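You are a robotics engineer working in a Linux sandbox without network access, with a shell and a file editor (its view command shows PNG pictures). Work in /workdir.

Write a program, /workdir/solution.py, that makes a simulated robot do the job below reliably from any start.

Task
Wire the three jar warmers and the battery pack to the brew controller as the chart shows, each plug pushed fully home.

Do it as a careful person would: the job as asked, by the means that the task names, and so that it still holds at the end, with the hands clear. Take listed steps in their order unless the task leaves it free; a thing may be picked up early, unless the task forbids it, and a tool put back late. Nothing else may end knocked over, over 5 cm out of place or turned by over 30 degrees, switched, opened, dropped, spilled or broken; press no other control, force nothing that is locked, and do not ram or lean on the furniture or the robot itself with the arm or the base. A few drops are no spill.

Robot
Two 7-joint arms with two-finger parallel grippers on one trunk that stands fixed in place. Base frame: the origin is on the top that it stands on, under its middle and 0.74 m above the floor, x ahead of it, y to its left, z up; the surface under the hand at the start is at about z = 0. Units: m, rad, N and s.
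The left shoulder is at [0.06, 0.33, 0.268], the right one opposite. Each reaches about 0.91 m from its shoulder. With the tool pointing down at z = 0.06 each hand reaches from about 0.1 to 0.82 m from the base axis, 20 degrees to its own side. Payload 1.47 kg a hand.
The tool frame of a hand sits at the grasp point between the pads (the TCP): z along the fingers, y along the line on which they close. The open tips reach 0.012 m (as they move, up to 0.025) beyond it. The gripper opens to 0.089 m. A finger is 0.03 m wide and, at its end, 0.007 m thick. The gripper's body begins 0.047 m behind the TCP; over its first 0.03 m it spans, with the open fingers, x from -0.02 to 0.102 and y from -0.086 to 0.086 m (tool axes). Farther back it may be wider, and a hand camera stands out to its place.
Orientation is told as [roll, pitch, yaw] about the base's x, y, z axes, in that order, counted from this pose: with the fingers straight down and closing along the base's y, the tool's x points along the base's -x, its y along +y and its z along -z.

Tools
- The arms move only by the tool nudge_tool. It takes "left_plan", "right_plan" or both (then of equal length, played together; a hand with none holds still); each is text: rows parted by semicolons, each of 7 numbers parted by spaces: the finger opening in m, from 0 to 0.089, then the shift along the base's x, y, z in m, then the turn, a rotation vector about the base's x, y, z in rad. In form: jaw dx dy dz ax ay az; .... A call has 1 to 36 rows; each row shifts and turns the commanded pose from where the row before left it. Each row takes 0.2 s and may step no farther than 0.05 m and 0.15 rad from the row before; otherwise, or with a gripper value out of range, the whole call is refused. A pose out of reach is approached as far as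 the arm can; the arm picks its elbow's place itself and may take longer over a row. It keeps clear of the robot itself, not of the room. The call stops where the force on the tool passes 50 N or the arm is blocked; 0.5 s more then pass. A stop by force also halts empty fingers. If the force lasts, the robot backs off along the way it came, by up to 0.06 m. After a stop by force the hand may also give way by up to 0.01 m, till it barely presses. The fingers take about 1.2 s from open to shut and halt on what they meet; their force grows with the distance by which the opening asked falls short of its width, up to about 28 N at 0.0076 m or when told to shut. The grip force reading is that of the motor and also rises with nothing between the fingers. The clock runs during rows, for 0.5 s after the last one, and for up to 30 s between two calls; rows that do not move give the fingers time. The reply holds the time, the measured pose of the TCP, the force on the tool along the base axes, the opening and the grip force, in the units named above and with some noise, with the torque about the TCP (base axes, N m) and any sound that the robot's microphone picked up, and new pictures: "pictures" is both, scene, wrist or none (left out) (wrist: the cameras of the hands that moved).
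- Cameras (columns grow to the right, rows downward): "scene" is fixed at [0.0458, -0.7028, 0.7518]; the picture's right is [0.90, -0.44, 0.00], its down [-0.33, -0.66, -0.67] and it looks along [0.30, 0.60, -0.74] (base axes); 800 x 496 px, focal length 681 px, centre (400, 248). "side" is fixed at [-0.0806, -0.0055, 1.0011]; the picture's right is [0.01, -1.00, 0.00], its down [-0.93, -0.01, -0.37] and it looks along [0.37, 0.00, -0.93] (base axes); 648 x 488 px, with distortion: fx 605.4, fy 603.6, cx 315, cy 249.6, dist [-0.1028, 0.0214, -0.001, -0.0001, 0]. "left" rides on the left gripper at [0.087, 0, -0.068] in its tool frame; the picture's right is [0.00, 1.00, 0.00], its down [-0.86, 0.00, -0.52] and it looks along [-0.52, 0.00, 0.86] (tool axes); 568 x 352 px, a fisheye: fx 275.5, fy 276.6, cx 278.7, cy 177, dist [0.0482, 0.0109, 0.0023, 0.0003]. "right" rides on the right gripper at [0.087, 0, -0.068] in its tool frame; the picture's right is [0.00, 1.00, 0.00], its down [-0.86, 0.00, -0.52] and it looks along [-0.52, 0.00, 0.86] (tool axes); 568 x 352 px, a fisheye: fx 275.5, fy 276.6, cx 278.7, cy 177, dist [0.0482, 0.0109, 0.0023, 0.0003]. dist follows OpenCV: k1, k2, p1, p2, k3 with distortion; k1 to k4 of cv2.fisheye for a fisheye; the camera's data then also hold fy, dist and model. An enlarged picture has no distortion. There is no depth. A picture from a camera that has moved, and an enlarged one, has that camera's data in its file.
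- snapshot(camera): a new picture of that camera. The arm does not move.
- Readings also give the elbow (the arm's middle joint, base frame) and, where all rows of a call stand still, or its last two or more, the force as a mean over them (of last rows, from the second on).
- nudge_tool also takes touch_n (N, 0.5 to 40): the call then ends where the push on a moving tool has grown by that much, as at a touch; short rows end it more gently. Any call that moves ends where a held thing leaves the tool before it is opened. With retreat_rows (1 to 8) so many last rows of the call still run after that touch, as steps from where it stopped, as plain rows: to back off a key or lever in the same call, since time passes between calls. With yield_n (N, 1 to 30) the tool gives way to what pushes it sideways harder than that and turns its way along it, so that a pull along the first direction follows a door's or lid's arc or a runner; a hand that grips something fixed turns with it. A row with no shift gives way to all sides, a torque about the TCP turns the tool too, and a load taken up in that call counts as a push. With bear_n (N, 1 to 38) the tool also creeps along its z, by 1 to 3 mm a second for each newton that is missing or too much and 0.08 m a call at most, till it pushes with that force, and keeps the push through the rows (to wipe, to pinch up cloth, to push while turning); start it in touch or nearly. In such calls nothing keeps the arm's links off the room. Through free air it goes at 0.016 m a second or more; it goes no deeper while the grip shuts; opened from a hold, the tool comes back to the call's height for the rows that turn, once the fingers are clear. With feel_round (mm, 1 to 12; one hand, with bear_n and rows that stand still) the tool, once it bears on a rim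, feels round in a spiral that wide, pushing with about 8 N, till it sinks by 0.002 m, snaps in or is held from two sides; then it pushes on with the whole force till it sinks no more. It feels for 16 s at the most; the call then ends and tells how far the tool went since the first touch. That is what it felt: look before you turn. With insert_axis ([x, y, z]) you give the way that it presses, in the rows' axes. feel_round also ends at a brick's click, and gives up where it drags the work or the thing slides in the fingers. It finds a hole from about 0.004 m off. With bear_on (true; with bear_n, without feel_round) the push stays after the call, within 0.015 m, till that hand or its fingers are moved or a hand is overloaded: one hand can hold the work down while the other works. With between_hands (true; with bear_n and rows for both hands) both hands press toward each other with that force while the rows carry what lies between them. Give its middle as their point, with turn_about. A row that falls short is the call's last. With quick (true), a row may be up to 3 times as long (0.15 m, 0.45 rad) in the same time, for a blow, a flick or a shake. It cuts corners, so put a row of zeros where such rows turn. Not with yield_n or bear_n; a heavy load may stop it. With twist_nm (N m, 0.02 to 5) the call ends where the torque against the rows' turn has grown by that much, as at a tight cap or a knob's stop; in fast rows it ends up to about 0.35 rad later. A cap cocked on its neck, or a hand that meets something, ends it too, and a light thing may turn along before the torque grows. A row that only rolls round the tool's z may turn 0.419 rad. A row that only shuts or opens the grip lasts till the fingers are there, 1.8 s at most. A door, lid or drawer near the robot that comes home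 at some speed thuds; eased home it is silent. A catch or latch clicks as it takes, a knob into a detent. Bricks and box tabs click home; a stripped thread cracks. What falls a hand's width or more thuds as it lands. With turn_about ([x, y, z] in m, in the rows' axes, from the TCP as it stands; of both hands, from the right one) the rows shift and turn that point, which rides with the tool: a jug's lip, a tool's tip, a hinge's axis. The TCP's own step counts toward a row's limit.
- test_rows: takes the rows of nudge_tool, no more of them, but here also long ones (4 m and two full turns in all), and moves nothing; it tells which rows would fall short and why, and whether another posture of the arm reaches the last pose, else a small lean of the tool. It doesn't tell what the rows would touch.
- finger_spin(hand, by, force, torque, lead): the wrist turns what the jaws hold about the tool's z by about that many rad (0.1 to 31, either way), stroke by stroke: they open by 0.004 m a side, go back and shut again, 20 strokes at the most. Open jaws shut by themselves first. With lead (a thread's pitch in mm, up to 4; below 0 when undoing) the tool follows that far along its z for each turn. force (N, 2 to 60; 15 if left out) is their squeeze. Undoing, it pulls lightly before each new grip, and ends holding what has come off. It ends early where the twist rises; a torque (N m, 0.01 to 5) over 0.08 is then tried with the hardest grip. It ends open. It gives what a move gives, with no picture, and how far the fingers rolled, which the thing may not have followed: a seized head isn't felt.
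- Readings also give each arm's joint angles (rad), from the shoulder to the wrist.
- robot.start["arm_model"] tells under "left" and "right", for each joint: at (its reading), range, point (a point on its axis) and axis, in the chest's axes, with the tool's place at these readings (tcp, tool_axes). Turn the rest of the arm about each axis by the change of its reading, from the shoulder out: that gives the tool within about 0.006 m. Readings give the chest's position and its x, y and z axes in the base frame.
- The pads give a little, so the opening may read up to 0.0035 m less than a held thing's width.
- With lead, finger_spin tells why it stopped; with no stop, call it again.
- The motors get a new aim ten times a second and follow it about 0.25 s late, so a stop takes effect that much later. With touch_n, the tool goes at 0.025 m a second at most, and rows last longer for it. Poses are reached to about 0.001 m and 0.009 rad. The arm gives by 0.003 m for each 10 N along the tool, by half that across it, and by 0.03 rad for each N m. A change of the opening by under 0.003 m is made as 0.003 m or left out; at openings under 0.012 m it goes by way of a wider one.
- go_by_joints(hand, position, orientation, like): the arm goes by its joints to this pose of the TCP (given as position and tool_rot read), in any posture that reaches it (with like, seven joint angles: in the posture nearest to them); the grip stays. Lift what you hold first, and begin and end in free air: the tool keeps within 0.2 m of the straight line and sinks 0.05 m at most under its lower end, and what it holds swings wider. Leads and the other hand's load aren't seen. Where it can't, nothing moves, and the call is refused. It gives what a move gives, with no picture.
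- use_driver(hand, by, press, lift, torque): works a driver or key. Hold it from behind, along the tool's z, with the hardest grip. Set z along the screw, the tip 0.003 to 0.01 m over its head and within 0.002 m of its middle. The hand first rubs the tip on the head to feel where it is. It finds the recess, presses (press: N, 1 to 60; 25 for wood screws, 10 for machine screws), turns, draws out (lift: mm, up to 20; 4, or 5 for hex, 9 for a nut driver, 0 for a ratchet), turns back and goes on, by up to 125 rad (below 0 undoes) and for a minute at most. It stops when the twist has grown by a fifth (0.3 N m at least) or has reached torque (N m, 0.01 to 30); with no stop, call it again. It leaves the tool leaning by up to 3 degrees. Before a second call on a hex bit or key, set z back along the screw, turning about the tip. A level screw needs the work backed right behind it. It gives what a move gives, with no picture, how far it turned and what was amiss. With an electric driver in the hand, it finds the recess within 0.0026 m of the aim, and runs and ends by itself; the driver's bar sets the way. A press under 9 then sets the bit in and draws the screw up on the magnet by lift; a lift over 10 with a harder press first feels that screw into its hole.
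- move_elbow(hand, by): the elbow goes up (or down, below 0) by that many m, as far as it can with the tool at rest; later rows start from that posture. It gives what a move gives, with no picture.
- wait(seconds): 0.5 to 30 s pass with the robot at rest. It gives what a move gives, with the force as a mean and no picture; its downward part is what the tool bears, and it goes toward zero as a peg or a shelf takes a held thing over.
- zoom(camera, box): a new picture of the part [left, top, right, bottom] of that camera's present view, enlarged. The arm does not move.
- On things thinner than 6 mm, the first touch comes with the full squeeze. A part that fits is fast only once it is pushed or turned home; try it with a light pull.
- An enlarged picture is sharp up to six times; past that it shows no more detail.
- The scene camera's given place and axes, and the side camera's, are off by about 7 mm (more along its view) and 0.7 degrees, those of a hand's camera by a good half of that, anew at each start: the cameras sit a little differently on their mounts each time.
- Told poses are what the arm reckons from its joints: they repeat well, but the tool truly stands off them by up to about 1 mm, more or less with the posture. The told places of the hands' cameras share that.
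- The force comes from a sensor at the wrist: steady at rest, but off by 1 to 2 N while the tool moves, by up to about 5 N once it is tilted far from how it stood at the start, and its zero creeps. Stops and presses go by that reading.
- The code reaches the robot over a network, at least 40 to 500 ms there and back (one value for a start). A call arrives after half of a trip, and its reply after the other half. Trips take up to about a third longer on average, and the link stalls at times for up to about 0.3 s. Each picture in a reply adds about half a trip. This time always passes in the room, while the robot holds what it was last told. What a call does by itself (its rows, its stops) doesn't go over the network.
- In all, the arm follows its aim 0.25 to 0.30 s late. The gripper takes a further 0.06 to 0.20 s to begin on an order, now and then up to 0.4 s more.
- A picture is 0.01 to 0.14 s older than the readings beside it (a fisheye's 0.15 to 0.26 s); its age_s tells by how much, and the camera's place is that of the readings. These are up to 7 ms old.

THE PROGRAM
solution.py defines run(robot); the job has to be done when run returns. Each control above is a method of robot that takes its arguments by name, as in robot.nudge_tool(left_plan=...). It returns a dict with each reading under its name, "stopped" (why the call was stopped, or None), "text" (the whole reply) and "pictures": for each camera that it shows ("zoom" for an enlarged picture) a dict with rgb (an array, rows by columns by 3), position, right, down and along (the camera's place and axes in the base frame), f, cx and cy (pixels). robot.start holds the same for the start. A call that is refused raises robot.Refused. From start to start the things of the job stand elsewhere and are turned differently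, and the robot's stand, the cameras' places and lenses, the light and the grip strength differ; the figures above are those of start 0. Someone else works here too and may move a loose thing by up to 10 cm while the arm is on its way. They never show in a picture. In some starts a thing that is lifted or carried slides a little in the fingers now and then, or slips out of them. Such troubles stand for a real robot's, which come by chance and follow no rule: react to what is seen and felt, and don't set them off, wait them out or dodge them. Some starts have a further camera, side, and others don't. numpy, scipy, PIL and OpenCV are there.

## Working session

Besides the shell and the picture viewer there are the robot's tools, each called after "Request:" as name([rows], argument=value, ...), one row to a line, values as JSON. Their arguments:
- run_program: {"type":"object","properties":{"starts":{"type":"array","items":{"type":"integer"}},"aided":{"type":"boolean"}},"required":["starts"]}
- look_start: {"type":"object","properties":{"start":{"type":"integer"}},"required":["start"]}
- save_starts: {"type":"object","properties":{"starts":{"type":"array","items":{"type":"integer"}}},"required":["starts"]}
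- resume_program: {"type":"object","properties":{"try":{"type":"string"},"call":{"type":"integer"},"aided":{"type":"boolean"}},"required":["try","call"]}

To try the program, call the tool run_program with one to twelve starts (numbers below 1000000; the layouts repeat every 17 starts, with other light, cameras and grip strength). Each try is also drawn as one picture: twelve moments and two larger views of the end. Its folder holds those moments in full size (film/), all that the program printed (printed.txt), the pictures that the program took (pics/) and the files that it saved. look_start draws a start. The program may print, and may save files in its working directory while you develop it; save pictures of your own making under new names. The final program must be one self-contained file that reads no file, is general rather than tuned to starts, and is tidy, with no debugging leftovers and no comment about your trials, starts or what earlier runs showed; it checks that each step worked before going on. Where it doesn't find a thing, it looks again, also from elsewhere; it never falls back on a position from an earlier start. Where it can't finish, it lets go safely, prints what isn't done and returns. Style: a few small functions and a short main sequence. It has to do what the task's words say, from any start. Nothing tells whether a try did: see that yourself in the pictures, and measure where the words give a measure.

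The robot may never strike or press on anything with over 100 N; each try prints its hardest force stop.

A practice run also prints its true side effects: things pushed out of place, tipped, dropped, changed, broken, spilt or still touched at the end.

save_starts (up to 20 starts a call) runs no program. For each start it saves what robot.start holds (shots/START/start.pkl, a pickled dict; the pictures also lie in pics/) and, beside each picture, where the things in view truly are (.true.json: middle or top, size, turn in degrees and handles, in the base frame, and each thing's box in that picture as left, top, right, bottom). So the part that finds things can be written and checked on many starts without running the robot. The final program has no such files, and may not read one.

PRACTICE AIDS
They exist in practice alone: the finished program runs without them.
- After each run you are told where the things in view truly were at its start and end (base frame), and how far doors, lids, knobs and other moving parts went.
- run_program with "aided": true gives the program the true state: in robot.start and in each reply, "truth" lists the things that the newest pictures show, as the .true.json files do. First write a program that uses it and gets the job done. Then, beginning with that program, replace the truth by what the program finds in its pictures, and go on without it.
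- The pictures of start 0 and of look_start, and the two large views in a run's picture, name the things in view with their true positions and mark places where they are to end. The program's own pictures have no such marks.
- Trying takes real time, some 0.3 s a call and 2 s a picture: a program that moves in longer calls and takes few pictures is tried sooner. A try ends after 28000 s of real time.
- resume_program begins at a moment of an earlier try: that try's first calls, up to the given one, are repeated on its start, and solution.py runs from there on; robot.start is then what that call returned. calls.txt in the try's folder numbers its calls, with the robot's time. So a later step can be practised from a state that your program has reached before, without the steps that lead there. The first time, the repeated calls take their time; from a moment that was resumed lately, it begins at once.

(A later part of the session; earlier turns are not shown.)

```bash
cd /workdir; cat src/a_core.py; cat dev/e20.py; cat dev/mk.sh
```

```text
"""Wire the jar warmers and the battery pack to the brew controller as the chart shows."""
import functools
from dataclasses import dataclass

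import cv2
import numpy as np
from scipy.ndimage import binary_fill_holes, map_coordinates, median_filter
from scipy.optimize import least_squares
from scipy.spatial.distance import cdist
from scipy.spatial.transform import Rotation

UP = np.array([0.0, 0.0, 1.0])
TOOL_DOWN = np.diag([-1.0, 1.0, -1.0])
SHOULDER = np.array([0.06, 0.33, 0.268])
CAMERA_IN_TOOL = np.array([0.087, 0.0, -0.068])
CAMERA_PITCH = 0.545          # angle between the fingers and the hand camera's axis
OPEN = 0.089
ELBOW_UP = [0.1, -0.7, 0, 2.3, 0, 1.55, -1.45]        # the usual posture, with the wrist free to turn either way
WRIST_OVER = [0.3, 0.1, 0.6, 2.75, -2.7, -0.2, 1.6]   # the posture for reaching down close to the shoulder


class Trouble(Exception):
    """A step did not work."""


class Stuck(Exception):
    """The job cannot be finished."""


def unit(v):
    return v / np.linalg.norm(v, axis=-1, keepdims=True)


def turn(vector):
    return Rotation.from_rotvec(vector).as_matrix()


def heading(angle):
    return np.array([np.cos(angle), np.sin(angle), 0.0])


def wrap(angle):
    return (angle + np.pi) % (2 * np.pi) - np.pi


def attitude(angles):
    """Tool axes for [roll, pitch, yaw]."""
    return Rotation.from_euler("xyz", angles).as_matrix() @ TOOL_DOWN


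# ---------------------------------------------------------------- cameras

class View:
    """A picture with its camera model, corrected by the camera's mount (turn, shift) and colour gain."""

    def __init__(self, picture, mount=np.zeros(6), gain=np.ones(3)):
        self.picture = picture
        self.rgb = np.float32(picture["rgb"] * gain)
        told = np.column_stack([picture["right"], picture["down"], picture["along"]])
        told = Rotation.from_matrix(told).as_matrix()
        self.axes = told @ turn(mount[:3])
        self.origin = np.asarray(picture["position"]) + told @ mount[3:]
        self.focal = np.array([picture["f"], picture.get("fy", picture["f"])])
        self.centre = np.array([picture["cx"], picture["cy"]]) - 0.5
        self.fisheye = picture["dist"] if picture.get("model") == "fisheye" else None

    def _stretch(self, angle):
        return 1 + sum(k * angle ** (2 * i + 2) for i, k in enumerate(self.fisheye))

    def pixels(self, points):
        local = (np.asarray(points) - self.origin) @ self.axes
        if self.fisheye is None:
            flat = local[..., :2] / np.maximum(local[..., 2:], 1e-4)
        else:
            radius = np.linalg.norm(local[..., :2], axis=-1, keepdims=True) + 1e-12
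            angle = np.arctan2(radius, local[..., 2:])
            flat = local[..., :2] / radius * angle * self._stretch(angle)
        return flat * self.focal + self.centre

    def rays(self, pixels):
        flat = (np.asarray(pixels, float) - self.centre) / self.focal
        depth = np.ones_like(flat[..., :1])
        if self.fisheye is not None:
            radius = angle = np.linalg.norm(flat, axis=-1, keepdims=True) + 1e-12
            for _ in range(8):
                angle = radius / self._stretch(angle)
            flat, depth = flat / radius * np.sin(angle), np.cos(angle)
        return unit(np.concatenate([flat, depth], -1)) @ self.axes.T

    def sample(self, points):
        """The colours at which a grid of points appears; black outside the picture."""
        at = np.clip(self.pixels(points), -9, 9999).astype(np.float32)
        return cv2.remap(self.rgb, at[..., 0], at[..., 1], cv2.INTER_LINEAR)


# ---------------------------------------------------------------- arms

def ask(robot, tool, **arguments):
    """The robot's reply to a call; a refusal is a setback like any other."""
    try:
        return getattr(robot, tool)(**arguments)
    except robot.Refused as refusal:
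        raise Trouble(f"{tool} was refused ({refusal})") from None


class Hand:
    """One arm, with its last readings and the plug that it holds (in the tool frame)."""

    def __init__(self, robot, name):
        self.robot, self.name = robot, name
        self.side = 1 if name == "left" else -1
        self.mount, self.gain = np.zeros(6), np.ones(3)
        self.lens = View(robot.start["pictures"][name])
        self.angles, self.held, self.other = np.zeros(3), None, None
        self.read(robot.start)
        self.jaw = min(self.width, OPEN)

    def read(self, reply):
        self.position = np.array(reply[self.name + "_position"])
        self.angles = self.angles + wrap(np.array(reply[self.name + "_tool_rot"]) - self.angles)
        self.width = reply[self.name + "_gripper_width"]
        self.load = np.array([reply[self.name + "_contact_force"], reply[self.name + "_wrist_torque"]])

    def go(self, position=None, angles=None, jaw=None, **options):
        return move([(self, position, angles, jaw)], **options)

    def fits(self, held):
        return abs(self.width - BODY[held.colour][held.quarters()]) < 0.003

    def grip(self, held):
        """Shut the fingers on a plug that is to sit in them as `held`."""
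        self.go(jaw=0)
        if not self.fits(held):
            raise Trouble(f"the {self.name} hand missed a {held.colour} plug")
        self.held = held

    def release(self, gap):
        self.held = None
        self.go(jaw=min(self.width + gap, OPEN))

    def can_reach(self, *poses):
        """Whether the arm can go through these poses from where it is."""
        rows, path = [], [(self.position, self.angles), *poses]
        for start, end in zip(path, path[1:]):
            rows += rows_between(start, end, self.jaw, 4 + int(abs(end[1] - start[1]).max() * 2), eased=False)
        return "short" not in ask(self.robot, "test_rows", **{self.name + "_plan": "; ".join(rows)})["text"]

    def unfold(self, position, angles, like):
        """Go to a pose by the joints, in the posture nearest to `like`."""
        reply = ask(self.robot, "go_by_joints", hand=self.name, position=position.tolist(), orientation=angles.tolist(),
                    like=like)
        self.angles = angles
        self.read(reply)

    def rest(self):
        self.unfold(*waiting(self), ELBOW_UP)

    def look(self, point=None, field=0.62):
        """An enlarged picture round a point, field rad to each side."""
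        axes = attitude(self.angles)
        right, down, along = (axes @ turn([0, -CAMERA_PITCH, 0]) @ turn(UP * np.pi / 2)).T
        lens = View(self.lens.picture | dict(position=self.position + axes @ CAMERA_IN_TOOL, right=right, down=down,
                                             along=along), self.mount)
        height, width = lens.rgb.shape[:2]
        half = min(field * lens.focal[0], height / 2)
        x, y = np.clip(lens.centre if point is None else lens.pixels(point), half, [width - half, height - half])
        box = [int(x - half), int(y - half), int(x + half), int(y + half)]
        return View(ask(self.robot, "zoom", camera=self.name, box=box)["pictures"]["zoom"], self.mount, self.gain)


def waiting(hand):
    return np.array([0.33, 0.4 * hand.side, 0.36]), UP * hand.side * np.pi / 2


def pose_for(held, plug):
    """The tool pose at which a plug that sits in the tool as `held` stands as `plug`."""
    axes = plug.axes @ held.axes.T
    return plug.front - axes @ held.front, Rotation.from_matrix(axes @ TOOL_DOWN).as_euler("xyz")


def wrist(hand, pose):
    """Where the wrist is for a pose, from the shoulder, mirrored to the left side."""
    return (pose[0] - 0.25 * attitude(pose[1])[:, 2]) * [1, hand.side, 1] - SHOULDER


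def rows_between(start, end, jaw, count, eased=True):
    """Rows from one pose to another, easing in and out so that a hanging plug stays still."""
    share = np.linspace(0, 1, count + 1)
    if eased and count > 3:
        share = share - np.sin(2 * np.pi * share) / (2 * np.pi)
    places, angles = (a + np.outer(share, b - a) for a, b in zip(start, end))
    turns = Rotation.from_euler("xyz", angles)
    rows = np.hstack([np.diff(places, axis=0), (turns[1:] * turns[:-1].inv()).as_rotvec()])
    return [" ".join(f"{v:.5f}" for v in (jaw, *row)) for row in rows]


def move(goals, seconds=0.0, **options):
    """Take hands together to their goals (hand, position, angles, jaw); None keeps a value."""
    goals = [(hand, hand.position if p is None else np.array(p, float),
              hand.angles if a is None else np.array(a, float), hand.jaw if j is None else j)
             for hand, p, a, j in goals]
    hands = goals[0][0], goals[0][0].other
    need = max(max(np.linalg.norm(p - hand.position) / 0.024, abs(a - hand.angles).sum() / 0.07)
               for hand, p, a, _ in goals)
    count = int(np.ceil(max(need, seconds / 0.2, 1)))
    plans = {hand.name + "_plan": rows_between((hand.position, hand.angles), (p, a), j, count, eased=not options)
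             for hand, p, a, j in goals}
    for first in range(0, count, 36):
        part = {key: "; ".join(rows[first:first + 36]) for key, rows in plans.items()}
        reply = ask(hands[0].robot, "nudge_tool", **part, **options)
        if reply["stopped"]:
            break
    for hand, _, a, j in goals:
        hand.angles, hand.jaw = (hand.angles + a) / 2, j
    for hand in hands:
        hand.read(reply)
    for hand in hands:
        if hand.held and not hand.fits(hand.held):
            hand.held = None
            raise Trouble(f"a plug slipped out of the {hand.name} hand")
    for hand, p, a, _ in goals:
        if not options and max(np.linalg.norm(hand.position - p), 0.1 * abs(hand.angles - a).max()) > 0.01:
            raise Trouble(f"the {hand.name} hand fell short of its goal ({reply['stopped']})")
    return reply


def camera_over(eye, target, yaw):
    """The tool pose that puts the hand camera at eye, tipped toward target in the plane of that yaw."""
    sight = np.asarray(target, float) - eye
    angles = np.array([0, CAMERA_PITCH - np.arctan2(sight @ heading(yaw), -sight[2]), yaw])
    return eye - attitude(angles) @ CAMERA_IN_TOOL, angles
#
def run(robot):
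    hands,ds,S=restore(robot,'038_start165'); wires=dev_wires(ds); room=Room(hands,ds,list(ROBOT_POSTS))
    wire=wires[-1]; room.posts+=[plug_post(s) for w in wires[:-1] for s in w.sockets]+[plug_post(wire.sockets[0])]
    hands[1].held=plugging_grip('white',QQ); hands[1].jaw=0
    if hands[1].angles[2]>1: hands[1].angles[2]-=2*np.pi
    step=Step(wire.sockets[1],hands[1],-np.pi,0)
    try:
        press_home(room,step); let_go(hands[1]); print('POP' if 'pop' in withdraw(room,hands[1]) else 'no pop')
    except Trouble as t: print('TROUBLE',t)
    standing=look_from(hands,room.middle,SURVEY[4:5])
QQ=0
#!/bin/bash
# usage: dev/mk.sh main.py [nodebug]
cd /workdir
cat src/[a-y]*.py $1 > solution.py; [ -z "$2" ] && cat dev/state.py >> solution.py
[ -z "$2" ] && cat dev/dbg.py >> solution.py
python -m py_compile solution.py && wc -l solution.py
```

```bash
cd /workdir; ls runs/041_start165; cat runs/041_start165/log.txt | cut -c1-220 | grep -v '^ *[0-9]* nudge' | head -120
```

```text
calls.txt
film
film.png
log.txt
pics
printed.txt
solution.py
  [1] t=1991.9 wait {'seconds': 0.5} 
  [2] snapshot left
  [3] snapshot right
  [4] t=2000.2 nudge_tool R p[0.3015, -0.2745, 0.1882] r[0.0, -0.545, -2.974] f[-0.1, -0.5, 0.1] m[0.06, -0.01, -0.05] w0.0172/28.1 q[-0.1, -0.24, 0.29, 2.4, 0.07, 1.53, -0.03]  
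  [5] t=2003.5 nudge_tool R p[0.2935, -0.289, 0.1721] r[-0.007, -0.729, -3.142] f[0.5, -0.2, 0.3] m[0.0, 0.04, -0.03] w0.0172/28.0 q[-0.16, -0.08, 0.25, 2.34, 0.08, 1.61, 0.06]  
  [6] t=2005.8 nudge_tool R p[0.2934, -0.288, 0.1319] r[0.004, -0.728, -3.14] f[0.3, 0.1, 0.3] m[-0.03, 0.01, 0.0] w0.0172/27.9 q[-0.15, -0.01, 0.26, 2.39, 0.07, 1.49, 0.07] {'touch_n': 15} 
  [7] t=2007.7 nudge_tool R p[0.2937, -0.2882, 0.0864] r[0.003, -0.731, -3.14] f[0.2, -0.2, 0.6] m[0.01, -0.02, -0.03] w0.0172/28.1 q[-0.14, 0.1, 0.25, 2.42, 0.05, 1.35, 0.09]  
  [8] t=2009.3 nudge_tool R p[0.2936, -0.2883, 0.0866] r[0.004, -0.731, 3.135] f[0.0, 0.0, 0.7] m[-0.01, -0.05, -0.01] w0.0172/28.0 q[-0.14, 0.1, 0.25, 2.42, 0.05, 1.35, 0.09]  
  [9] zoom right
GRIP hover right white call 9 width 0.0172 truth None ('front-socket', [-0.0, -0.1, 20.6])
  [10] t=2012.7 nudge_tool R p[0.2942, -0.289, 0.0774] r[0.003, -0.733, 3.135] f[-0.1, -1.1, 3.1] m[0.01, 0.0, -0.04] w0.0172/27.7 q[-0.14, 0.13, 0.25, 2.42, 0.05, 1.32, 0.09] {'touch_n': 7} ["stopped in row 12 (right ha
  high [-0.0265 -0.      0.0024]
  [11] t=2014.1 nudge_tool R p[0.3045, -0.2886, 0.0799] r[-0.007, -0.735, -3.133] f[0.5, -0.6, 0.6] m[0.02, 0.03, -0.07] w0.0172/28.2 q[-0.14, 0.15, 0.25, 2.38, 0.04, 1.34, 0.08] {'touch_n': 15} 
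  [12] t=2016.3 nudge_tool R p[0.305, -0.2893, 0.0743] r[-0.01, -0.728, -3.131] f[0.2, -0.6, 1.3] m[0.04, -0.05, -0.07] w0.0169/28.0 q[-0.14, 0.16, 0.25, 2.39, 0.04, 1.32, 0.08] {'touch_n': 7} ["stopped in row 8 (right h
  level [-0.0155 -0.0001 -0.0008]
  [13] t=2017.8 nudge_tool R p[0.2932, -0.2878, 0.0767] r[0.007, -0.733, 3.133] f[0.4, -0.6, 0.4] m[0.04, 0.02, -0.08] w0.0169/27.8 q[-0.14, 0.13, 0.25, 2.42, 0.05, 1.32, 0.1] {'touch_n': 15} 
  [14] t=2019.9 nudge_tool R p[0.3286, -0.2887, 0.0773] r[0.002, -0.726, -3.14] f[0.0, -0.1, 0.8] m[-0.02, -0.05, -0.02] w0.0169/27.6 q[-0.14, 0.22, 0.24, 2.3, 0.02, 1.35, 0.1] {'touch_n': 15} 
  [15] t=2021.4 nudge_tool R p[0.3209, -0.289, 0.0772] r[0.002, -0.724, -3.14] f[0.2, -0.7, 0.6] m[0.05, 0.01, -0.08] w0.0169/27.5 q[-0.14, 0.2, 0.24, 2.33, 0.03, 1.34, 0.1] {'touch_n': 15} 
  [16] t=2023.1 nudge_tool R p[0.3206, -0.2896, 0.0741] r[-0.005, -0.736, 3.14] f[0.6, -0.5, 1.3] m[0.0, 0.0, -0.05] w0.0169/27.9 q[-0.14, 0.21, 0.24, 2.33, 0.03, 1.34, 0.09] {'touch_n': 7} ["stopped in row 5 (right hand
  touched [-0.0002 -0.0004 -0.0009]
  [17] t=2031.8 nudge_tool R p[0.3184, -0.2868, 0.072] r[0.019, -0.749, 3.136] f[0.2, -0.9, 2.4] m[-0.03, -0.05, -0.02] w0.0169/27.4 q[-0.13, 0.23, 0.24, 2.32, 0.02, 1.35, 0.12] {'bear_n': 12, 'feel_round': 6, 'insert_ax
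  felt [-0.003   0.0015 -0.0028] [ 0.019  -0.749  -3.1472] True
  [18] t=2033.5 nudge_tool R p[0.3175, -0.2872, 0.0724] r[0.005, -0.726, 3.136] f[-0.4, -0.5, 1.2] m[0.04, -0.01, -0.07] w0.0169/28.2 q[-0.13, 0.2, 0.24, 2.34, 0.03, 1.32, 0.1] {'touch_n': 25} 
  pushed [-0.0029  0.0017 -0.0027] [-0.4 -0.5  0.5] -0.017367648828877286 -0.726 False
  [19] t=2034.6 nudge_tool R p[0.3176, -0.2872, 0.072] r[0.005, -0.728, 3.138] f[-1.5, -0.4, 7.2] m[0.0, 0.16, -0.03] w0.0169/27.8 q[-0.13, 0.2, 0.24, 2.34, 0.03, 1.33, 0.1]  
  pushed [-0.0029  0.0016 -0.0031] [-1.5 -0.4  6.5] -0.06391392570108219 -0.7279999999999998 False
  [20] t=2035.6 nudge_tool R p[0.3176, -0.2875, 0.0717] r[0.005, -0.733, 3.138] f[-2.8, -0.9, 13.8] m[0.04, 0.28, -0.05] w0.0169/28.0 q[-0.13, 0.21, 0.24, 2.34, 0.03, 1.33, 0.1]  
  pushed [-0.0031  0.0013 -0.0033] [-2.8 -0.9 13.1] -0.04232405146234033 -0.7330000000000001 False
  [21] t=2036.7 nudge_tool R p[0.3178, -0.2876, 0.0716] r[0.002, -0.736, 3.14] f[-4.0, 0.0, 23.3] m[0.07, 0.4, -0.04] w0.0169/27.8 q[-0.13, 0.21, 0.24, 2.33, 0.03, 1.33, 0.1]  
  pushed [-0.003   0.0013 -0.0034] [-4.   0.  22.6] 0.014788326696414144 -0.7360000000000002 False
  [22] t=2037.8 nudge_tool R p[0.3178, -0.2876, 0.0716] r[0.004, -0.736, 3.138] f[-3.5, -1.4, 29.2] m[0.06, 0.47, -0.05] w0.0169/28.0 q[-0.13, 0.21, 0.24, 2.33, 0.03, 1.33, 0.1]  
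  pushed [-0.003   0.0013 -0.0034] [-3.5 -1.4 28.5] 0.0019106446617054079 -0.7360000000000002 False
  [23] t=2038.9 nudge_tool R p[0.3179, -0.2877, 0.0699] r[0.005, -0.731, 3.136] f[-1.5, -0.4, 27.4] m[0.03, 0.41, -0.06] w0.0169/27.9 q[-0.13, 0.21, 0.24, 2.34, 0.03, 1.32, 0.1]  
  pushed [-0.0027  0.0012 -0.0051] [-1.5 -0.4 26.7] -0.050290518066474485 -0.7309999999999999 False
  [24] t=2040.1 nudge_tool R p[0.3181, -0.2877, 0.0694] r[0.005, -0.733, 3.136] f[-2.2, -0.1, 30.5] m[-0.02, 0.43, -0.05] w0.0169/27.8 q[-0.13, 0.22, 0.24, 2.33, 0.03, 1.32, 0.1]  
  pushed [-0.0026  0.0012 -0.0056] [-2.2 -0.1 29.8] 0.0017574800065217559 -0.7330000000000001 False
  [25] t=2041.2 nudge_tool R p[0.3181, -0.2875, 0.0694] r[0.003, -0.736, 3.14] f[-2.5, -0.3, 31.5] m[0.01, 0.46, -0.03] w0.0169/27.7 q[-0.13, 0.22, 0.24, 2.33, 0.03, 1.33, 0.1]  
  pushed [-0.0027  0.0014 -0.0056] [-2.5 -0.3 30.8] 0.0011406694907466644 -0.7360000000000002 False
  ran on -0.03927380531534158
  [26] t=2042.1 nudge_tool R p[0.3178, -0.2876, 0.0693] r[0.0, -0.727, -3.141] f[1.2, 0.1, 18.5] m[0.02, 0.24, -0.01] w0.0169/27.6 q[-0.13, 0.21, 0.24, 2.34, 0.03, 1.32, 0.1] {'touch_n': 40} 
  [27] t=2043.0 nudge_tool R p[0.3177, -0.2876, 0.0693] r[0.0, -0.725, -3.142] f[2.2, 0.1, 9.1] m[0.04, 0.08, -0.05] w0.0169/27.9 q[-0.13, 0.21, 0.24, 2.35, 0.03, 1.32, 0.1] {'touch_n': 40} 
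  [28] t=2043.9 nudge_tool R p[0.3176, -0.2876, 0.0694] r[0.0, -0.722, -3.142] f[2.9, 0.0, 5.5] m[0.04, 0.03, -0.06] w0.0169/27.3 q[-0.13, 0.21, 0.24, 2.35, 0.03, 1.31, 0.1] {'touch_n': 40} 
  [29] t=2044.8 nudge_tool R p[0.3176, -0.2876, 0.0694] r[0.0, -0.721, -3.142] f[3.7, -0.1, 1.9] m[0.04, -0.01, -0.05] w0.0169/27.4 q[-0.13, 0.2, 0.24, 2.35, 0.03, 1.31, 0.1] {'touch_n': 40} 
  [30] t=2045.7 nudge_tool R p[0.3177, -0.2877, 0.0694] r[-0.002, -0.724, -3.14] f[2.0, 1.5, 3.0] m[0.09, 0.03, 0.03] w0.0169/27.8 q[-0.13, 0.21, 0.24, 2.35, 0.03, 1.31, 0.1] {'touch_n': 40} 
  eased [-0.0026  0.0013 -0.0057] [2.  1.5 2.3] -0.15586934712250727
  [31] zoom right
GRIP jammed right white call 31 width 0.0169 truth None ('front-socket', [-2.7, 1.3, 3.3])
  [32] t=2048.5 nudge_tool R p[0.3157, -0.2879, 0.092] r[0.002, -0.726, 3.14] f[0.1, 0.0, 0.4] m[-0.03, -0.01, -0.01] w0.0169/28.4 q[-0.13, 0.15, 0.24, 2.34, 0.04, 1.38, 0.09] {'touch_n': 40} 
  [33] t=2050.2 nudge_tool R p[0.2928, -0.2889, 0.092] r[0.002, -0.726, 3.14] f[0.3, -0.4, 0.4] m[0.03, 0.0, -0.06] w0.0169/28.1 q[-0.13, 0.08, 0.24, 2.42, 0.06, 1.36, 0.08]  
  [34] zoom right
GRIP hover right white call 34 width 0.0169 truth None ('front-socket', [-0.7, -0.7, 25.9])
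  [35] t=2054.3 nudge_tool R p[0.2939, -0.2891, 0.0771] r[0.002, -0.726, 3.14] f[0.1, -0.8, 3.3] m[-0.04, 0.03, 0.0] w0.0169/28.0 q[-0.13, 0.12, 0.24, 2.43, 0.05, 1.32, 0.09] {'touch_n': 7} ["stopped in row 16 (right han
  high [-0.0265 -0.0002  0.002 ]
  [36] t=2055.8 nudge_tool R p[0.3039, -0.2888, 0.0792] r[-0.003, -0.719, -3.142] f[-0.2, -0.4, 0.6] m[0.03, -0.04, -0.06] w0.0169/27.7 q[-0.13, 0.14, 0.23, 2.4, 0.04, 1.32, 0.09] {'touch_n': 15} 
  [37] t=2057.6 nudge_tool R p[0.304, -0.2897, 0.0765] r[0.0, -0.721, 3.141] f[0.4, -0.4, 0.5] m[0.01, 0.02, -0.05] w0.0169/27.4 q[-0.13, 0.15, 0.23, 2.4, 0.04, 1.32, 0.09] {'touch_n': 7} ["stopped in row 6 (right hand):
  level [-0.0162 -0.0007  0.0013]
  [38] t=2059.1 nudge_tool R p[0.2903, -0.2856, 0.0794] r[0.0, -0.723, -3.142] f[0.0, -0.3, 0.2] m[0.01, 0.0, -0.04] w0.0169/27.6 q[-0.12, 0.1, 0.24, 2.44, 0.06, 1.32, 0.09] {'touch_n': 15} 
  [39] t=2060.6 nudge_tool R p[0.2911, -0.2867, 0.0954] r[0.004, -0.728, 3.138] f[-0.2, -0.3, 0.4] m[0.0, -0.06, -0.05] w0.0169/28.5 q[-0.13, 0.07, 0.24, 2.43, 0.06, 1.37, 0.09] {'touch_n': 15} 
  [40] t=2062.8 nudge_tool R p[0.3304, -0.2878, 0.0949] r[0.0, -0.721, 3.142] f[0.3, -0.5, 0.4] m[0.03, 0.0, -0.06] w0.0169/27.9 q[-0.13, 0.18, 0.23, 2.29, 0.04, 1.4, 0.09] {'touch_n': 15} 
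  [41] t=2064.3 nudge_tool R p[0.3306, -0.2884, 0.079] r[-0.002, -0.721, 3.142] f[0.0, 0.0, 0.5] m[-0.04, -0.03, -0.01] w0.0169/27.9 q[-0.12, 0.21, 0.23, 2.29, 0.03, 1.35, 0.1] {'touch_n': 15} 
  [42] t=2067.2 nudge_tool R p[0.2754, -0.2859, 0.0789] r[-0.007, -0.731, -3.138] f[0.1, -0.4, 0.4] m[0.04, -0.02, -0.06] w0.0169/27.5 q[-0.12, 0.07, 0.24, 2.49, 0.07, 1.31, 0.08] {'touch_n': 15} 
  [43] t=2069.5 nudge_tool R p[0.3179, -0.2886, 0.0793] r[0.004, -0.728, 3.138] f[-0.1, -0.2, 0.6] m[0.01, -0.05, -0.04] w0.0169/27.5 q[-0.12, 0.18, 0.22, 2.34, 0.04, 1.35, 0.1] {'touch_n': 15} 
  [44] t=2071.9 nudge_tool R p[0.3172, -0.2871, 0.0731] r[0.0, -0.721, 3.142] f[-1.3, -0.6, 2.0] m[0.01, 0.0, -0.04] w0.0169/27.8 q[-0.12, 0.19, 0.22, 2.35, 0.04, 1.32, 0.1] {'touch_n': 7} ["stopped in row 9 (right hand)
  touched [-0.003   0.0019 -0.0021]
  pushed [-0.003   0.0019 -0.0021] [-1.6 -0.2  1.6] 0.0868022209955503 -0.7210000000000001 False
  [45] t=2073.0 nudge_tool R p[0.317, -0.2874, 0.0719] r[0.0, -0.723, 3.142] f[-1.6, -0.7, 5.4] m[0.03, 0.16, -0.07] w0.0169/28.3 q[-0.12, 0.2, 0.22, 2.35, 0.04, 1.32, 0.1]  
  pushed [-0.0033  0.0016 -0.0032] [-1.9 -0.3  5. ] -0.017455976551352927 -0.7229999999999999 False
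  [46] t=2074.1 nudge_tool R p[0.317, -0.2876, 0.0714] r[0.0, -0.725, 3.142] f[-2.8, -0.6, 10.3] m[0.02, 0.19, -0.05] w0.0169/28.2 q[-0.12, 0.2, 0.22, 2.35, 0.04, 1.32, 0.1]  
  pushed [-0.0034  0.0014 -0.0037] [-3.1 -0.2  9.9] 0.0654186912966469 -0.7250000000000001 False
  [47] t=2075.2 nudge_tool R p[0.3174, -0.2877, 0.0712] r[0.0, -0.728, 3.142] f[-2.9, -2.4, 20.0] m[0.06, 0.3, -0.05] w0.0169/27.9 q[-0.12, 0.2, 0.22, 2.34, 0.04, 1.32, 0.1]  
  pushed [-0.0031  0.0013 -0.0039] [-3.2 -2.  19.6] 0.08586688568264472 -0.7280000000000002 False
  [48] t=2076.3 nudge_tool R p[0.3174, -0.2877, 0.0712] r[0.002, -0.724, 3.14] f[-3.5, 0.8, 26.1] m[0.15, 0.43, -0.08] w0.0169/28.2 q[-0.12, 0.2, 0.22, 2.34, 0.04, 1.32, 0.1]  
  pushed [-0.0029  0.0012 -0.0039] [-3.8  1.2 25.7] 0.05534026505003793 -0.724 False
  [49] t=2077.3 nudge_tool R p[0.3174, -0.2876, 0.0712] r[0.005, -0.726, 3.138] f[-3.6, -0.9, 28.8] m[0.06, 0.48, -0.03] w0.0169/27.9 q[-0.12, 0.2, 0.22, 2.34, 0.03, 1.32, 0.1]  
  pushed [-0.003   0.0012 -0.0039] [-3.9 -0.5 28.4] 0.04625182518851255 -0.7259999999999998 False
  [50] t=2078.4 nudge_tool R p[0.3175, -0.2874, 0.0698] r[0.005, -0.721, 3.138] f[-2.6, -0.9, 29.1] m[0.01, 0.39, -0.09] w0.0169/27.4 q[-0.12, 0.2, 0.22, 2.35, 0.03, 1.31, 0.1]  
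  pushed [-0.0027  0.0014 -0.0054] [-2.9 -0.5 28.7] 0.09251631917245577 -0.7209999999999999 False
  [51] t=2079.5 nudge_tool R p[0.3174, -0.2875, 0.0697] r[0.002, -0.719, 3.142] f[-2.0, -0.1, 30.9] m[0.06, 0.36, -0.07] w0.0169/28.1 q[-0.12, 0.2, 0.22, 2.35, 0.03, 1.31, 0.1]  
  pushed [-0.0027  0.0014 -0.0055] [-2.3  0.3 30.5] 0.11789326276367403 -0.7189999999999999 False
  [52] t=2080.6 nudge_tool R p[0.3167, -0.2876, 0.0694] r[0.005, -0.704, 3.14] f[-2.0, 0.5, 30.9] m[0.06, 0.36, -0.04] w0.0169/28.3 q[-0.12, 0.19, 0.22, 2.37, 0.03, 1.29, 0.1]  
  pushed [-0.0028  0.0012 -0.006 ] [-2.3  0.9 30.5] 0.09929819311109933 -0.7040000000000002 False
  ran on 0.48287008659123054
  [53] t=2081.4 nudge_tool R p[0.3164, -0.2876, 0.0693] r[0.003, -0.696, 3.14] f[1.8, 1.0, 14.3] m[0.06, 0.19, -0.05] w0.0169/27.9 q[-0.12, 0.18, 0.22, 2.37, 0.04, 1.29, 0.1] {'touch_n': 40} 
  [54] t=2082.3 nudge_tool R p[0.3162, -0.2876, 0.0693] r[0.004, -0.693, 3.14] f[3.4, 1.1, 7.6] m[0.04, 0.06, -0.04] w0.0169/27.7 q[-0.12, 0.17, 0.22, 2.38, 0.04, 1.28, 0.1] {'touch_n': 40} 
  [55] t=2083.2 nudge_tool R p[0.3162, -0.2876, 0.0694] r[0.005, -0.693, 3.14] f[3.1, 0.0, 4.7] m[0.04, 0.04, 0.03] w0.0169/28.1 q[-0.12, 0.17, 0.22, 2.38, 0.04, 1.28, 0.1] {'touch_n': 40} 
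  [56] t=2084.1 nudge_tool R p[0.3163, -0.2876, 0.0694] r[0.005, -0.693, 3.14] f[3.1, 0.1, 5.0] m[0.07, 0.05, -0.06] w0.0169/27.7 q[-0.12, 0.17, 0.22, 2.38, 0.04, 1.28, 0.1] {'touch_n': 40} 
  [57] t=2085.0 nudge_tool R p[0.3163, -0.2876, 0.0694] r[0.007, -0.695, 3.138] f[2.6, -0.3, 2.1] m[0.03, 0.03, -0.17] w0.0169/27.9 q[-0.12, 0.18, 0.22, 2.38, 0.04, 1.29, 0.1] {'touch_n': 40} 
  eased [-0.0028  0.0012 -0.0061] [2.3 0.1 1.7] -0.10502723457261193
  [58] zoom right
GRIP jammed right white call 58 width 0.0169 truth None ('front-socket', [-3.2, 1.2, 2.9])
  [59] t=2087.9 nudge_tool R p[0.3138, -0.2872, 0.0921] r[0.007, -0.698, 3.138] f[0.1, -0.1, 0.2] m[0.01, 0.01, -0.02] w0.0169/28.0 q[-0.12, 0.12, 0.23, 2.37, 0.05, 1.35, 0.09] {'touch_n': 40} 
  [60] t=2089.6 nudge_tool R p[0.2916, -0.288, 0.0918] r[-0.009, -0.693, -3.136] f[0.3, -0.1, 0.6] m[-0.01, -0.01, -0.03] w0.0169/28.1 q[-0.12, 0.05, 0.23, 2.45, 0.07, 1.33, 0.07]  
  [61] zoom right
GRIP hover right white call 61 width 0.0169 truth None ('front-socket', [-0.8, 0.5, 25.3])
  [62] t=2093.9 nudge_tool R p[0.2928, -0.289, 0.0767] r[0.007, -0.698, 3.138] f[0.1, -0.9, 2.8] m[-0.03, 0.02, -0.03] w0.0169/28.0 q[-0.11, 0.09, 0.22, 2.46, 0.05, 1.29, 0.09] {'touch_n': 7} ["stopped in row 18 (right h
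  high [-0.0265 -0.0002  0.0013]
  [63] t=2095.4 nudge_tool R p[0.3027, -0.2889, 0.0795] r[-0.009, -0.693, -3.135] f[-0.4, 0.0, 0.3] m[-0.03, -0.05, -0.01] w0.0169/28.3 q[-0.12, 0.11, 0.22, 2.42, 0.05, 1.3, 0.07] {'touch_n': 15} 
  [64] t=2097.1 nudge_tool R p[0.3026, -0.2891, 0.0764] r[-0.002, -0.697, -3.14] f[-0.3, -0.3, 0.3] m[0.01, -0.03, -0.04] w0.0169/27.9 q[-0.12, 0.12, 0.22, 2.42, 0.05, 1.29, 0.08] {'touch_n': 7} ["stopped in row 5 (right
  level [-0.0166 -0.0001  0.001 ]
  [65] t=2098.7 nudge_tool R p[0.2897, -0.2869, 0.0794] r[-0.002, -0.695, -3.14] f[0.1, -0.3, 0.5] m[0.01, -0.03, -0.04] w0.0169/28.1 q[-0.11, 0.08, 0.23, 2.47, 0.06, 1.29, 0.08] {'touch_n': 15} 
  [66] t=2100.2 nudge_tool R p[0.289, -0.287, 0.0949] r[-0.002, -0.695, -3.14] f[-0.3, -0.4, 0.4] m[0.02, -0.05, -0.06] w0.0169/27.5 q[-0.11, 0.04, 0.23, 2.46, 0.07, 1.34, 0.07] {'touch_n': 15} 
  [67] t=2102.2 nudge_tool R p[0.319, -0.2996, 0.0951] r[0.009, -0.693, 3.135] f[-0.1, -0.3, 0.3] m[0.02, -0.04, -0.05] w0.0169/28.2 q[-0.13, 0.12, 0.2, 2.36, 0.03, 1.36, 0.07] {'touch_n': 15} 
  [68] t=2103.6 nudge_tool R p[0.3199, -0.2995, 0.0795] r[-0.002, -0.696, -3.14] f[-0.5, -0.1, 0.5] m[0.0, -0.08, -0.04] w0.0169/27.7 q[-0.13, 0.16, 0.2, 2.36, 0.02, 1.32, 0.07] {'touch_n': 15} 
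  [69] t=2106.4 nudge_tool R p[0.3049, -0.2491, 0.0791] r[-0.003, -0.696, -3.14] f[0.0, -0.1, 0.5] m[-0.02, -0.04, -0.03] w0.0169/27.9 q[-0.06, 0.14, 0.26, 2.39, 0.11, 1.3, 0.15] {'touch_n': 15} 
  [70] t=2108.7 nudge_tool R p[0.3175, -0.2883, 0.0785] r[-0.003, -0.696, -3.142] f[-0.2, 0.1, 0.5] m[-0.01, -0.04, -0.02] w0.0169/27.8 q[-0.11, 0.16, 0.21, 2.37, 0.04, 1.31, 0.09] {'touch_n': 15} 
  [71] t=2111.3 nudge_tool R p[0.316, -0.288, 0.0716] r[-0.002, -0.698, -3.14] f[-0.7, -0.1, 1.3] m[0.0, 0.08, -0.02] w0.0169/28.3 q[-0.11, 0.17, 0.21, 2.37, 0.04, 1.29, 0.09] {'touch_n': 7} ["stopped in row 10 (right ha
  touched [-0.0033  0.001  -0.0038]
  pushed [-0.0033  0.001  -0.0038] [-1.   0.   0.7] -0.03993423214582434 -0.698 False
  [72] t=2112.5 nudge_tool R p[0.3161, -0.2879, 0.0713] r[0.002, -0.698, 3.139] f[-2.3, 1.0, 6.6] m[-0.02, 0.13, 0.02] w0.0169/27.7 q[-0.1, 0.17, 0.21, 2.37, 0.04, 1.29, 0.09]  
  pushed [-0.0032  0.001  -0.0041] [-2.6  1.1  6. ] 0.03905996667016845 -0.698 False
  [73] t=2113.6 nudge_tool R p[0.3161, -0.2878, 0.0712] r[0.003, -0.7, 3.138] f[-4.1, -0.4, 17.1] m[0.02, 0.32, -0.03] w0.0169/28.4 q[-0.1, 0.18, 0.21, 2.37, 0.04, 1.29, 0.09]  
  pushed [-0.0032  0.0011 -0.0042] [-4.4 -0.3 16.5] 0.04785870197377509 -0.6999999999999997 False
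  [74] t=2114.7 nudge_tool R p[0.3161, -0.2878, 0.0712] r[0.005, -0.7, 3.138] f[-3.8, -1.6, 23.1] m[-0.03, 0.36, 0.0] w0.0169/27.4 q[-0.1, 0.18, 0.21, 2.37, 0.04, 1.29, 0.1]  
  pushed [-0.0032  0.001  -0.0042] [-4.1 -1.5 22.5] 0.06579243598900242 -0.6999999999999997 False
  [75] t=2115.8 nudge_tool R p[0.3162, -0.2878, 0.0712] r[0.005, -0.7, 3.138] f[-3.6, -1.2, 29.2] m[0.01, 0.44, -0.04] w0.0169/28.3 q[-0.1, 0.18, 0.21, 2.37, 0.04, 1.29, 0.1]  
  pushed [-0.0031  0.001  -0.0042] [-3.9 -1.1 28.6] 0.0488327422378559 -0.6999999999999997 False
  [76] t=2116.9 nudge_tool R p[0.3164, -0.2877, 0.069] r[0.007, -0.698, 3.138] f[-3.0, -0.3, 32.1] m[-0.03, 0.46, -0.04] w0.0169/27.9 q[-0.1, 0.18, 0.21, 2.37, 0.04, 1.29, 0.1]  
  pushed [-0.0029  0.0011 -0.0064] [-3.3 -0.2 31.5] 0.03519513097961445 -0.698 False
  [77] t=2118.0 nudge_tool R p[0.3163, -0.2879, 0.0681] r[0.005, -0.697, 3.138] f[-2.5, 0.8, 33.6] m[0.01, 0.43, -0.01] w0.0169/28.2 q[-0.1, 0.18, 0.21, 2.37, 0.04, 1.28, 0.1]  
  pushed [-0.0029  0.0009 -0.0073] [-2.8  0.9 33. ] 0.06054494672395362 -0.6970000000000001 False
```

```bash
cd /workdir; cat src/g_room.py src/i_hang.py
```

```text
# ---------------------------------------------------------------- room for the hand

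TIP = np.array([0.015, 0, 0.025])     # a corner of the nearly shut fingers in the tool frame
LEAN = 0.73                           # between the fingers and a plug that is held for plugging in
HULL = np.array([(x, y * side, z, radius) for side in (1, -1) for x, y, z, radius in (     # balls that cover the hand
    (-11.5, 11, 21, 3.5), (11.5, 11, 21, 3.5), (-8, 14.5, 9, 7), (8, 14.5, 9, 7), (-8, 14.5, -3, 7), (8, 14.5, -3, 7),
    (0, 20, -22, 15), (0, 46, -40, 14), (4, 27, -75, 30), (0, 15, -120, 40), (0, 0, -180, 45), (0, 0, -250, 55),
    (89, 0, -80, 21), (62, 0, -102, 12), (-40, 0, -100, 20))]) / 1000
ROBOT_POSTS = [(0, 0, 0.055, 0.11), (0.055, 0, 0.035, 0.11), (-0.03, 0, 0.04, 0.22), (-0.055, 0, 0.04, 0.5),
               *((x, y * side, 0.078, 0.4) for side in (1, -1) for x, y in ((0.06, 0.33), (0.025, 0.29)))]
BOOM_MARGIN = (-0.03, 0, 0.04, 0.5)   # kept free in planning, so that a hand can rise in front of the camera boom


def post(point, radius, top):
    return (*point[:2], radius, top)


def plug_post(socket):
    return post(socket, 0.008, socket[2] + 0.045)


def fixed_posts(warmers, chart_view):
    """Upright posts (x, y, radius, top) that cover the robot's feet, the jars and the chart that leans behind them.

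    The blue leads drawn on the chart show where its middle is."""
    rights, tops = np.meshgrid(np.arange(-450, 450, 2), np.arange(90, 270, 2))
    sheet = warmers[0].spot(rights[..., None], 155 + 0.47 * tops[..., None]) * [1, 1, 0] + UP * tops[..., None] / 1000
    middle = rights[coloured(chart_view.sample(sheet), "blue") > 0].mean() - 14
    chart = [post(warmers[0].spot(middle + right, 172 + 0.45 * top), 0.02, top / 1000 + 0.015)
             for right in range(-200, 201, 20) for top in range(0, 271, 30)]
    return ROBOT_POSTS + [post(warmer.spot(0, 72), 0.031, 0.105) for warmer in warmers] + chart


def case_posts(devices):
    """Posts that cover the devices' cases, with a margin for open fingers."""
    return [post(device.spot(x + right, y + back), 0.006, device.face.height)
            for device in devices for _, x, y, width, depth in device.face.boxes[:1]
            for right in np.linspace(-width, width, 25) / 2 for back in np.linspace(-depth, depth, 7) / 2]


def hull(pose):
    return pose[0] + HULL[:, :3] @ attitude(pose[1]).T


def clearance(pose, posts):
    """How near the hand comes to the posts."""
    balls, posts = hull(pose), np.array(posts)
    beside = np.linalg.norm(balls[:, None, :2] - posts[:, :2], axis=2) - posts[:, 2]
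    return (np.hypot(np.maximum(beside, 0), np.maximum(balls[:, 2:] - posts[:, 3], 0)) - HULL[:, 3:]).min()


def slip_out(hand, pose):
    """Go to a pose, backing out of any cord that holds the fingers; returns what was told on the way."""
    told = ""
    for _ in range(4):
        reply = hand.go(*pose, touch_n=8)
        if not reply["stopped"]:
            return told + reply["text"]
        told += reply["text"] + hand.go(hand.position - attitude(hand.angles)[:, 2] * 0.04, touch_n=20)["text"]
    raise Trouble("a cord holds the fingers")


def withdraw(room, hand):
    """Go to the waiting place by way of a point that leaves room to the posts and the other hand.

    The fingers point straight down if there is room, and rise with little side step, so that cords slip off them."""
    if not hand.other.held and hand.position[2] < 0.25:
        hand.go(hand.position + UP * 0.02, hand.angles * UP, seconds=2, touch_n=20)
    others, start, end = hull((hand.other.position, hand.other.angles)), (hand.position, hand.angles), waiting(hand)

    def merit(via):
        poses = [[a + (b - a) * share for a, b in zip(*leg)] for leg in ((start, via), (via, end))
                 for share in np.linspace(0.2, 1, 7)]
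        gaps = [min(clearance(pose, room.posts) * 2, (cdist(hull(pose), others) - HULL[:, 3] - HULL[:, 3:]).min())
                for pose in poses]
        return min(*gaps, 0.07) - abs(via[0] - start[0]) @ [0.01, 0.15, 0.02] - max(np.linalg.norm(wrist(hand, via)) - 0.62, 0)

    vias = [(hand.position + [x, y * hand.side, max(z - hand.position[2], 0)], hand.angles)
            for x in (-0.06, -0.02, 0.03) for y in (-0.04, 0, 0.05, 0.1, 0.16) for z in (0.26, 0.34)]
    told = slip_out(hand, max(vias, key=merit))
    if hand.can_reach(end):
        hand.go(*end)
    hand.rest()
    return told


def grip(colour, lean, front, quarters=0):
    """A plug in the tool frame, its tip leaning toward the camera and the fingers on its sides or faces."""
    return Plug(colour, front, turn([0, lean, 0]) @ turn(UP * (quarters - 1) * np.pi / 2))


def plugging_grip(colour, quarters=0):
    """The grip that leaves the front of a plug standing out past the fingertips."""
    return grip(colour, LEAN, TIP * [0.33, 1, 1] + turn([0, LEAN, 0]) @ UP * 0.0106, quarters)


def upright(held, socket, yaw):
    """The tool pose at which a held plug stands home in a socket."""
    angles = np.array([0, -np.arctan2(*held.axes[::2, 2]), yaw])
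    return socket - attitude(angles) @ held.front, angles


# ---------------------------------------------------------------- the order of work

@dataclass(eq=False)
class Wire:
    name: str
    colour: str
    sockets: tuple
    facing: float

    def covers(self, socket):
        """Whether the cord is likely to hang over a socket in the row of the warmers."""
        places = (np.array(self.sockets) - socket) @ heading(self.facing + np.pi / 2)
        return self.colour != "white" and places.min() < 0.02 and places.max() > -0.02

    def twist(self, first):
        """The twist left in the cord if this hand plugs in first. A twisted cord sags over other sockets."""
        back, left, _ = (self.sockets[0] - self.sockets[1]) @ turn(UP * self.facing)
        return abs(2 * np.arctan2(left, back) + first.side * np.pi / 2) * (self.colour != "white")

    def leaning(self, first, later):
        """The side to which the loop is to lean, 1 for left. To the first hand's side it also sinks back on the warmers,
        which it may only do where no later wire needs a socket."""
        places = [(wire.sockets[0] - self.sockets[0]) @ heading(self.facing + np.pi / 2) * first.side
                  for wire in later if "white" not in (wire.colour, self.colour)]
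        return -first.side if any(0 < place < 0.13 for place in places) else first.side


@dataclass
class Step:
    """How one plug goes in: where, by which hand, at which yaw, and whether the fingers are on its faces."""
    socket: np.ndarray
    hand: Hand
    yaw: float
    quarters: int


def planner(hands, wires, posts):
    """A function that ranks the ways to go on after some wires are done: (cost of all the rest, wire, steps)."""

    @functools.cache
    def options(wire, end, hand):
        """For each swing of the hand: its cost to the arm, and the room to fixed things and to each socket's plug."""
        swings = np.radians(np.arange(0, 271, 90) if wire.colour == "white" else np.arange(-40, 91, 5))
        poses = [upright(plugging_grip(wire.colour), wire.sockets[end], wire.facing + hand.side * s) for s in swings]
        wrists = np.array([wrist(hand, pose) for pose in poses])
        free = swings - np.arctan2(wrists[:, 1], wrists[:, 0])
        stretch = np.linalg.norm(wrists, axis=1)
        costs = (abs(swings) / 2 + 2 * np.maximum(1.1 - free, 0) + 20 * np.maximum(0.65 - free, 0)
                 + 50 * np.maximum(free - 6.1, 0) + 300 * np.maximum(abs(stretch - 0.435) - 0.195, 0))
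        rooms = {(other, k): np.array([clearance(pose, [plug_post(socket)]) for pose in poses])
                 for other in wires for k, socket in enumerate(other.sockets)}
        return swings, costs, np.array([clearance(pose, posts) for pose in poses]), rooms

    def best_step(wire, end, hand, plugged, first):
        swings, costs, room, rooms = options(wire, end, hand)
        room = np.min([room] + [rooms[key] for key in plugged], 0)
        costs = costs + 1000 * np.maximum(0.002 - room, 0) + 30 * np.maximum(0.015 - room, 0)
        costs += 99 * ((0.45 < swings) & (swings < 4.5) if first else swings > 4.5)
        swing = swings[costs.argmin()]
        quarters = round(swing / (np.pi / 2)) % 2 if wire.colour == "white" else 0
        return costs.min(), Step(wire.sockets[end], hand, wire.facing + hand.side * swing, quarters)

    @functools.cache
    def ranking(done):
        plugged, ranked = [(wire, end) for wire in done for end in (0, 1)], []
        for wire in (wire for wire in wires if wire not in done):
            rest = ranking(done | {wire})
            later = rest[0][0] + 3 * (wire.colour == "white") if rest else 0
            later += sum(other.covers(wire.sockets[0]) for other in done) ** 1.5
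            for end in (0, 1):
                for first, second in (hands, hands[::-1]):
                    costs, steps = zip(best_step(wire, end, first, plugged, True),
                                       best_step(wire, 1 - end, second, plugged + [(wire, end)], False))
                    ranked.append((sum(costs) + later + 1.5 * end + 2 * wire.twist(first), wire, steps))
        return sorted(ranked, key=lambda option: option[0])

    return ranking


# ---------------------------------------------------------------- changing the grip

HANG = np.array([0.33, 0, 0.23])      # where a free plug is to hang
LIFT = 0.07                           # takes a hanging plug out of the way, to see what is behind it


def changed(view, before):
    """Above 0 where a view shows something that was not there before; light and shade count for little."""
    pixels = np.dstack(np.meshgrid(*map(np.arange, view.rgb.shape[1::-1]))).astype(np.float32)
    new, old = (np.log(blur(rgb, 0.8) + 20) for rgb in (view.rgb, before.sample(view.origin + view.rays(pixels) * 0.35)))
    fine_new, fine_old = (grey(image) - blur(grey(image), 4) for image in (new, old))
    shift = peak(cv2.matchTemplate(fine_old[95:-95, 95:-95], fine_new[100:-100, 100:-100], cv2.TM_CCOEFF_NORMED))[1] - 5
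    old = cv2.remap(old, pixels + np.float32(shift), None, cv2.INTER_CUBIC)
    old += cv2.resize(median_filter((new - old)[4::8, 4::8], (3, 25, 1)), new.shape[1::-1])
    allowed = 0.08 + 0.7 * np.linalg.norm(np.gradient(old, axis=(0, 1)), axis=0)
    votes = np.clip(2 * (abs(new - old) / allowed).max(-1) - 2, -1, 1)
    votes = cv2.morphologyEx(cv2.GaussianBlur(votes, (0, 0), 1.2, sigmaY=2.5), cv2.MORPH_CLOSE, np.ones((15, 5)))
    return np.where(binary_fill_holes(votes > 0), abs(votes), votes)


def hanging_plug(views, shapes, colour, near):
    """The lowest plug that hangs near a point, with the share of its outline that fits."""
    span = np.arange(-0.07, 0.071, 0.002)
    points = near + np.stack(np.meshgrid(span, span, span), -1).reshape(-1, 3)
    score = -0.03 * points[:, 2]
    for view, shape in zip(views, shapes):
        distance = edge_distance(view, shape)
        for rise in (-0.007, 0.007):
            depth = -map_coordinates(distance, view.pixels(points + UP * rise).T[::-1], order=1)
            depth *= np.linalg.norm(points - view.origin, axis=1)
            score += (np.minimum(depth, 0.005) - np.maximum(depth - 0.011, 0)) / 2
    guess = Plug(colour, points[score > score.max() - 0.0003].mean(0) - UP * 0.014, TOOL_DOWN @ turn(UP * np.pi / 2))
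    return fit_plug(views, shapes, guess, np.array([0.01, 0.01, 0.01, 0.3, 0.3, 10]), (0.003, 0.0012, 0.0005),
                    (0, 0.5, 1) if colour != "white" else np.arange(8) * np.pi / 8)


def holding(hand, point, turned=False):
    """The pose from which the lead's other plug hangs at a point; turned gives that plug most of a quarter turn."""
    angles = np.array([0, 0.52, hand.side * 2.85] if turned else [0, 1.05, hand.side * np.pi / 2])
    plug = hand.held.carried(np.zeros(3), attitude(angles))
    half_bend = np.arccos(plug.axes[2, 2]) / 2
    sag = 0.058 * (heading(angles[2]) * np.sin(half_bend) - UP * np.cos(half_bend)) - UP * 0.279
    return point - plug.along(-0.037) - sag, angles


def hoist(hand):
    """Lift a lead gently by one plug, if the other may lie among the devices."""
    if hand.position[2] < 0.4:
        for pose in ((np.append(hand.position[:2], 0.35), hand.angles), holding(hand, HANG + UP * LIFT)):
            if hand.go(*pose, touch_n=12)["stopped"]:
                raise Trouble("the lead has caught on something")


def sight_plug(catcher, turned, aside):
    """The plug that hangs below the other hand, and how well it fits. What is behind it is seen first.

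    A square plug is looked at from two places, the flat one from three."""
    holder, near = catcher.other, HANG + UP * 0.014
    yaws = np.array([aside - 0.6, 0, 0.48] if holder.held.colour == "white" else [aside - 0.6, aside + 0.2]) * catcher.side
    poses = [camera_over(near - heading(yaw) * 0.18 + UP * 0.125, near, yaw) for yaw in yaws]
    holder.go(*holding(holder, HANG + UP * LIFT, turned), seconds=4.2)
    backs, views = [], []
    for pose in poses:
        catcher.go(*pose, OPEN)
        backs.append(catcher.look(near, 0.42))
    holder.go(*holding(holder, HANG, turned), seconds=2)
    holder.go(seconds=5)
    for pose in poses[::-1]:
        catcher.go(*pose)
        views.append(catcher.look(near, 0.42))
    plug, fit = hanging_plug(views, list(map(changed, views, backs[::-1])), holder.held.colour, near)
    note_catch(catcher, plug, fit)
    return plug, fit


def catch(catcher, quarters):
    """Grip the plug that hangs from the other hand, on its sides (quarters 0) or faces (1), ready for plugging in."""
    holder, colour = catcher.other, catcher.other.held.colour
    grips = [plugging_grip(colour, q) for q in range(4) if colour != "white" or q % 2 == quarters]
    likely = colour == "white" and not quarters and not ready(holder)
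    for turned, aside in ((likely, 0), (not likely, 0), (not likely, 0.2), (likely, 0.2)):
        plug, fit = sight_plug(catcher, turned, aside)
        held = min(grips, key=lambda option: abs(pose_for(option, plug)[1][2] - 0.35 * catcher.side))
        position, angles = pose_for(held, plug)
        print('ANGLES', angles)
        if fit > 0.5 and abs(angles[0]) < 1.35 and abs(angles[2] - 0.4 * catcher.side) < 1:
            catcher.go(position - heading(angles[2]) * 0.04, angles, 0.045)
            catcher.go(position, angles, seconds=1.2)
            catcher.grip(held)
            note_grip(catcher, 'caught')
            return
    raise Trouble("the hanging plug is not seen clearly or is turned away")


def on_circle(hand, rise, yaw):
    """The pose in which a hand holds its end of the taut cord on an upright circle: rise 0 at its foot, pi at its top."""
    pitch = np.interp(rise / np.pi, [0.25, 0.5, 1], [-LEAN, 0.2, 1.05])
    angles = np.array([0, pitch, np.interp(rise / np.pi, [0.5, 1], [yaw, hand.side * np.pi / 2])])
    end = HANG + UP * 0.205 + 0.108 * np.array([0, hand.side * np.sin(rise), -np.cos(rise)])
    return end - hand.held.carried(np.zeros(3), attitude(angles)).along(-0.077), angles


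def change_places(rising, yaw):
    """With a plug in each hand, bring the lower hand on top; the other comes down to a yaw.

    If the cord catches on the way, the hands go back and the lower one lets go."""
    sinking, old_yaw = rising.other, rising.angles[2] * (abs(rising.angles[2]) > 2)
    stages = [[(rising, *on_circle(rising, rise, old_yaw), None), (sinking, *on_circle(sinking, np.pi - rise, yaw), None)]
              for rise in np.linspace(0, np.pi, 5)]
    for k, goals in enumerate(stages):
        if move(goals, touch_n=8)["stopped"]:
            for earlier in reversed(stages[:k]):
                move(earlier, touch_n=8)
            let_go(rising)
            raise Trouble("the cord has caught on a hand")


def let_go(hand):
    """Open the fingers and draw them back: by a little among the devices, wide in free air."""
    if hand.position[2] < 0.15:
        hand.release(0.006)
        hand.go(hand.position + UP * 0.05, seconds=1.2, touch_n=20)
    else:
        hand.release(0.037)
        hand.go(hand.position - attitude(hand.angles)[:, 2] * 0.06, seconds=1.5, touch_n=20)
```

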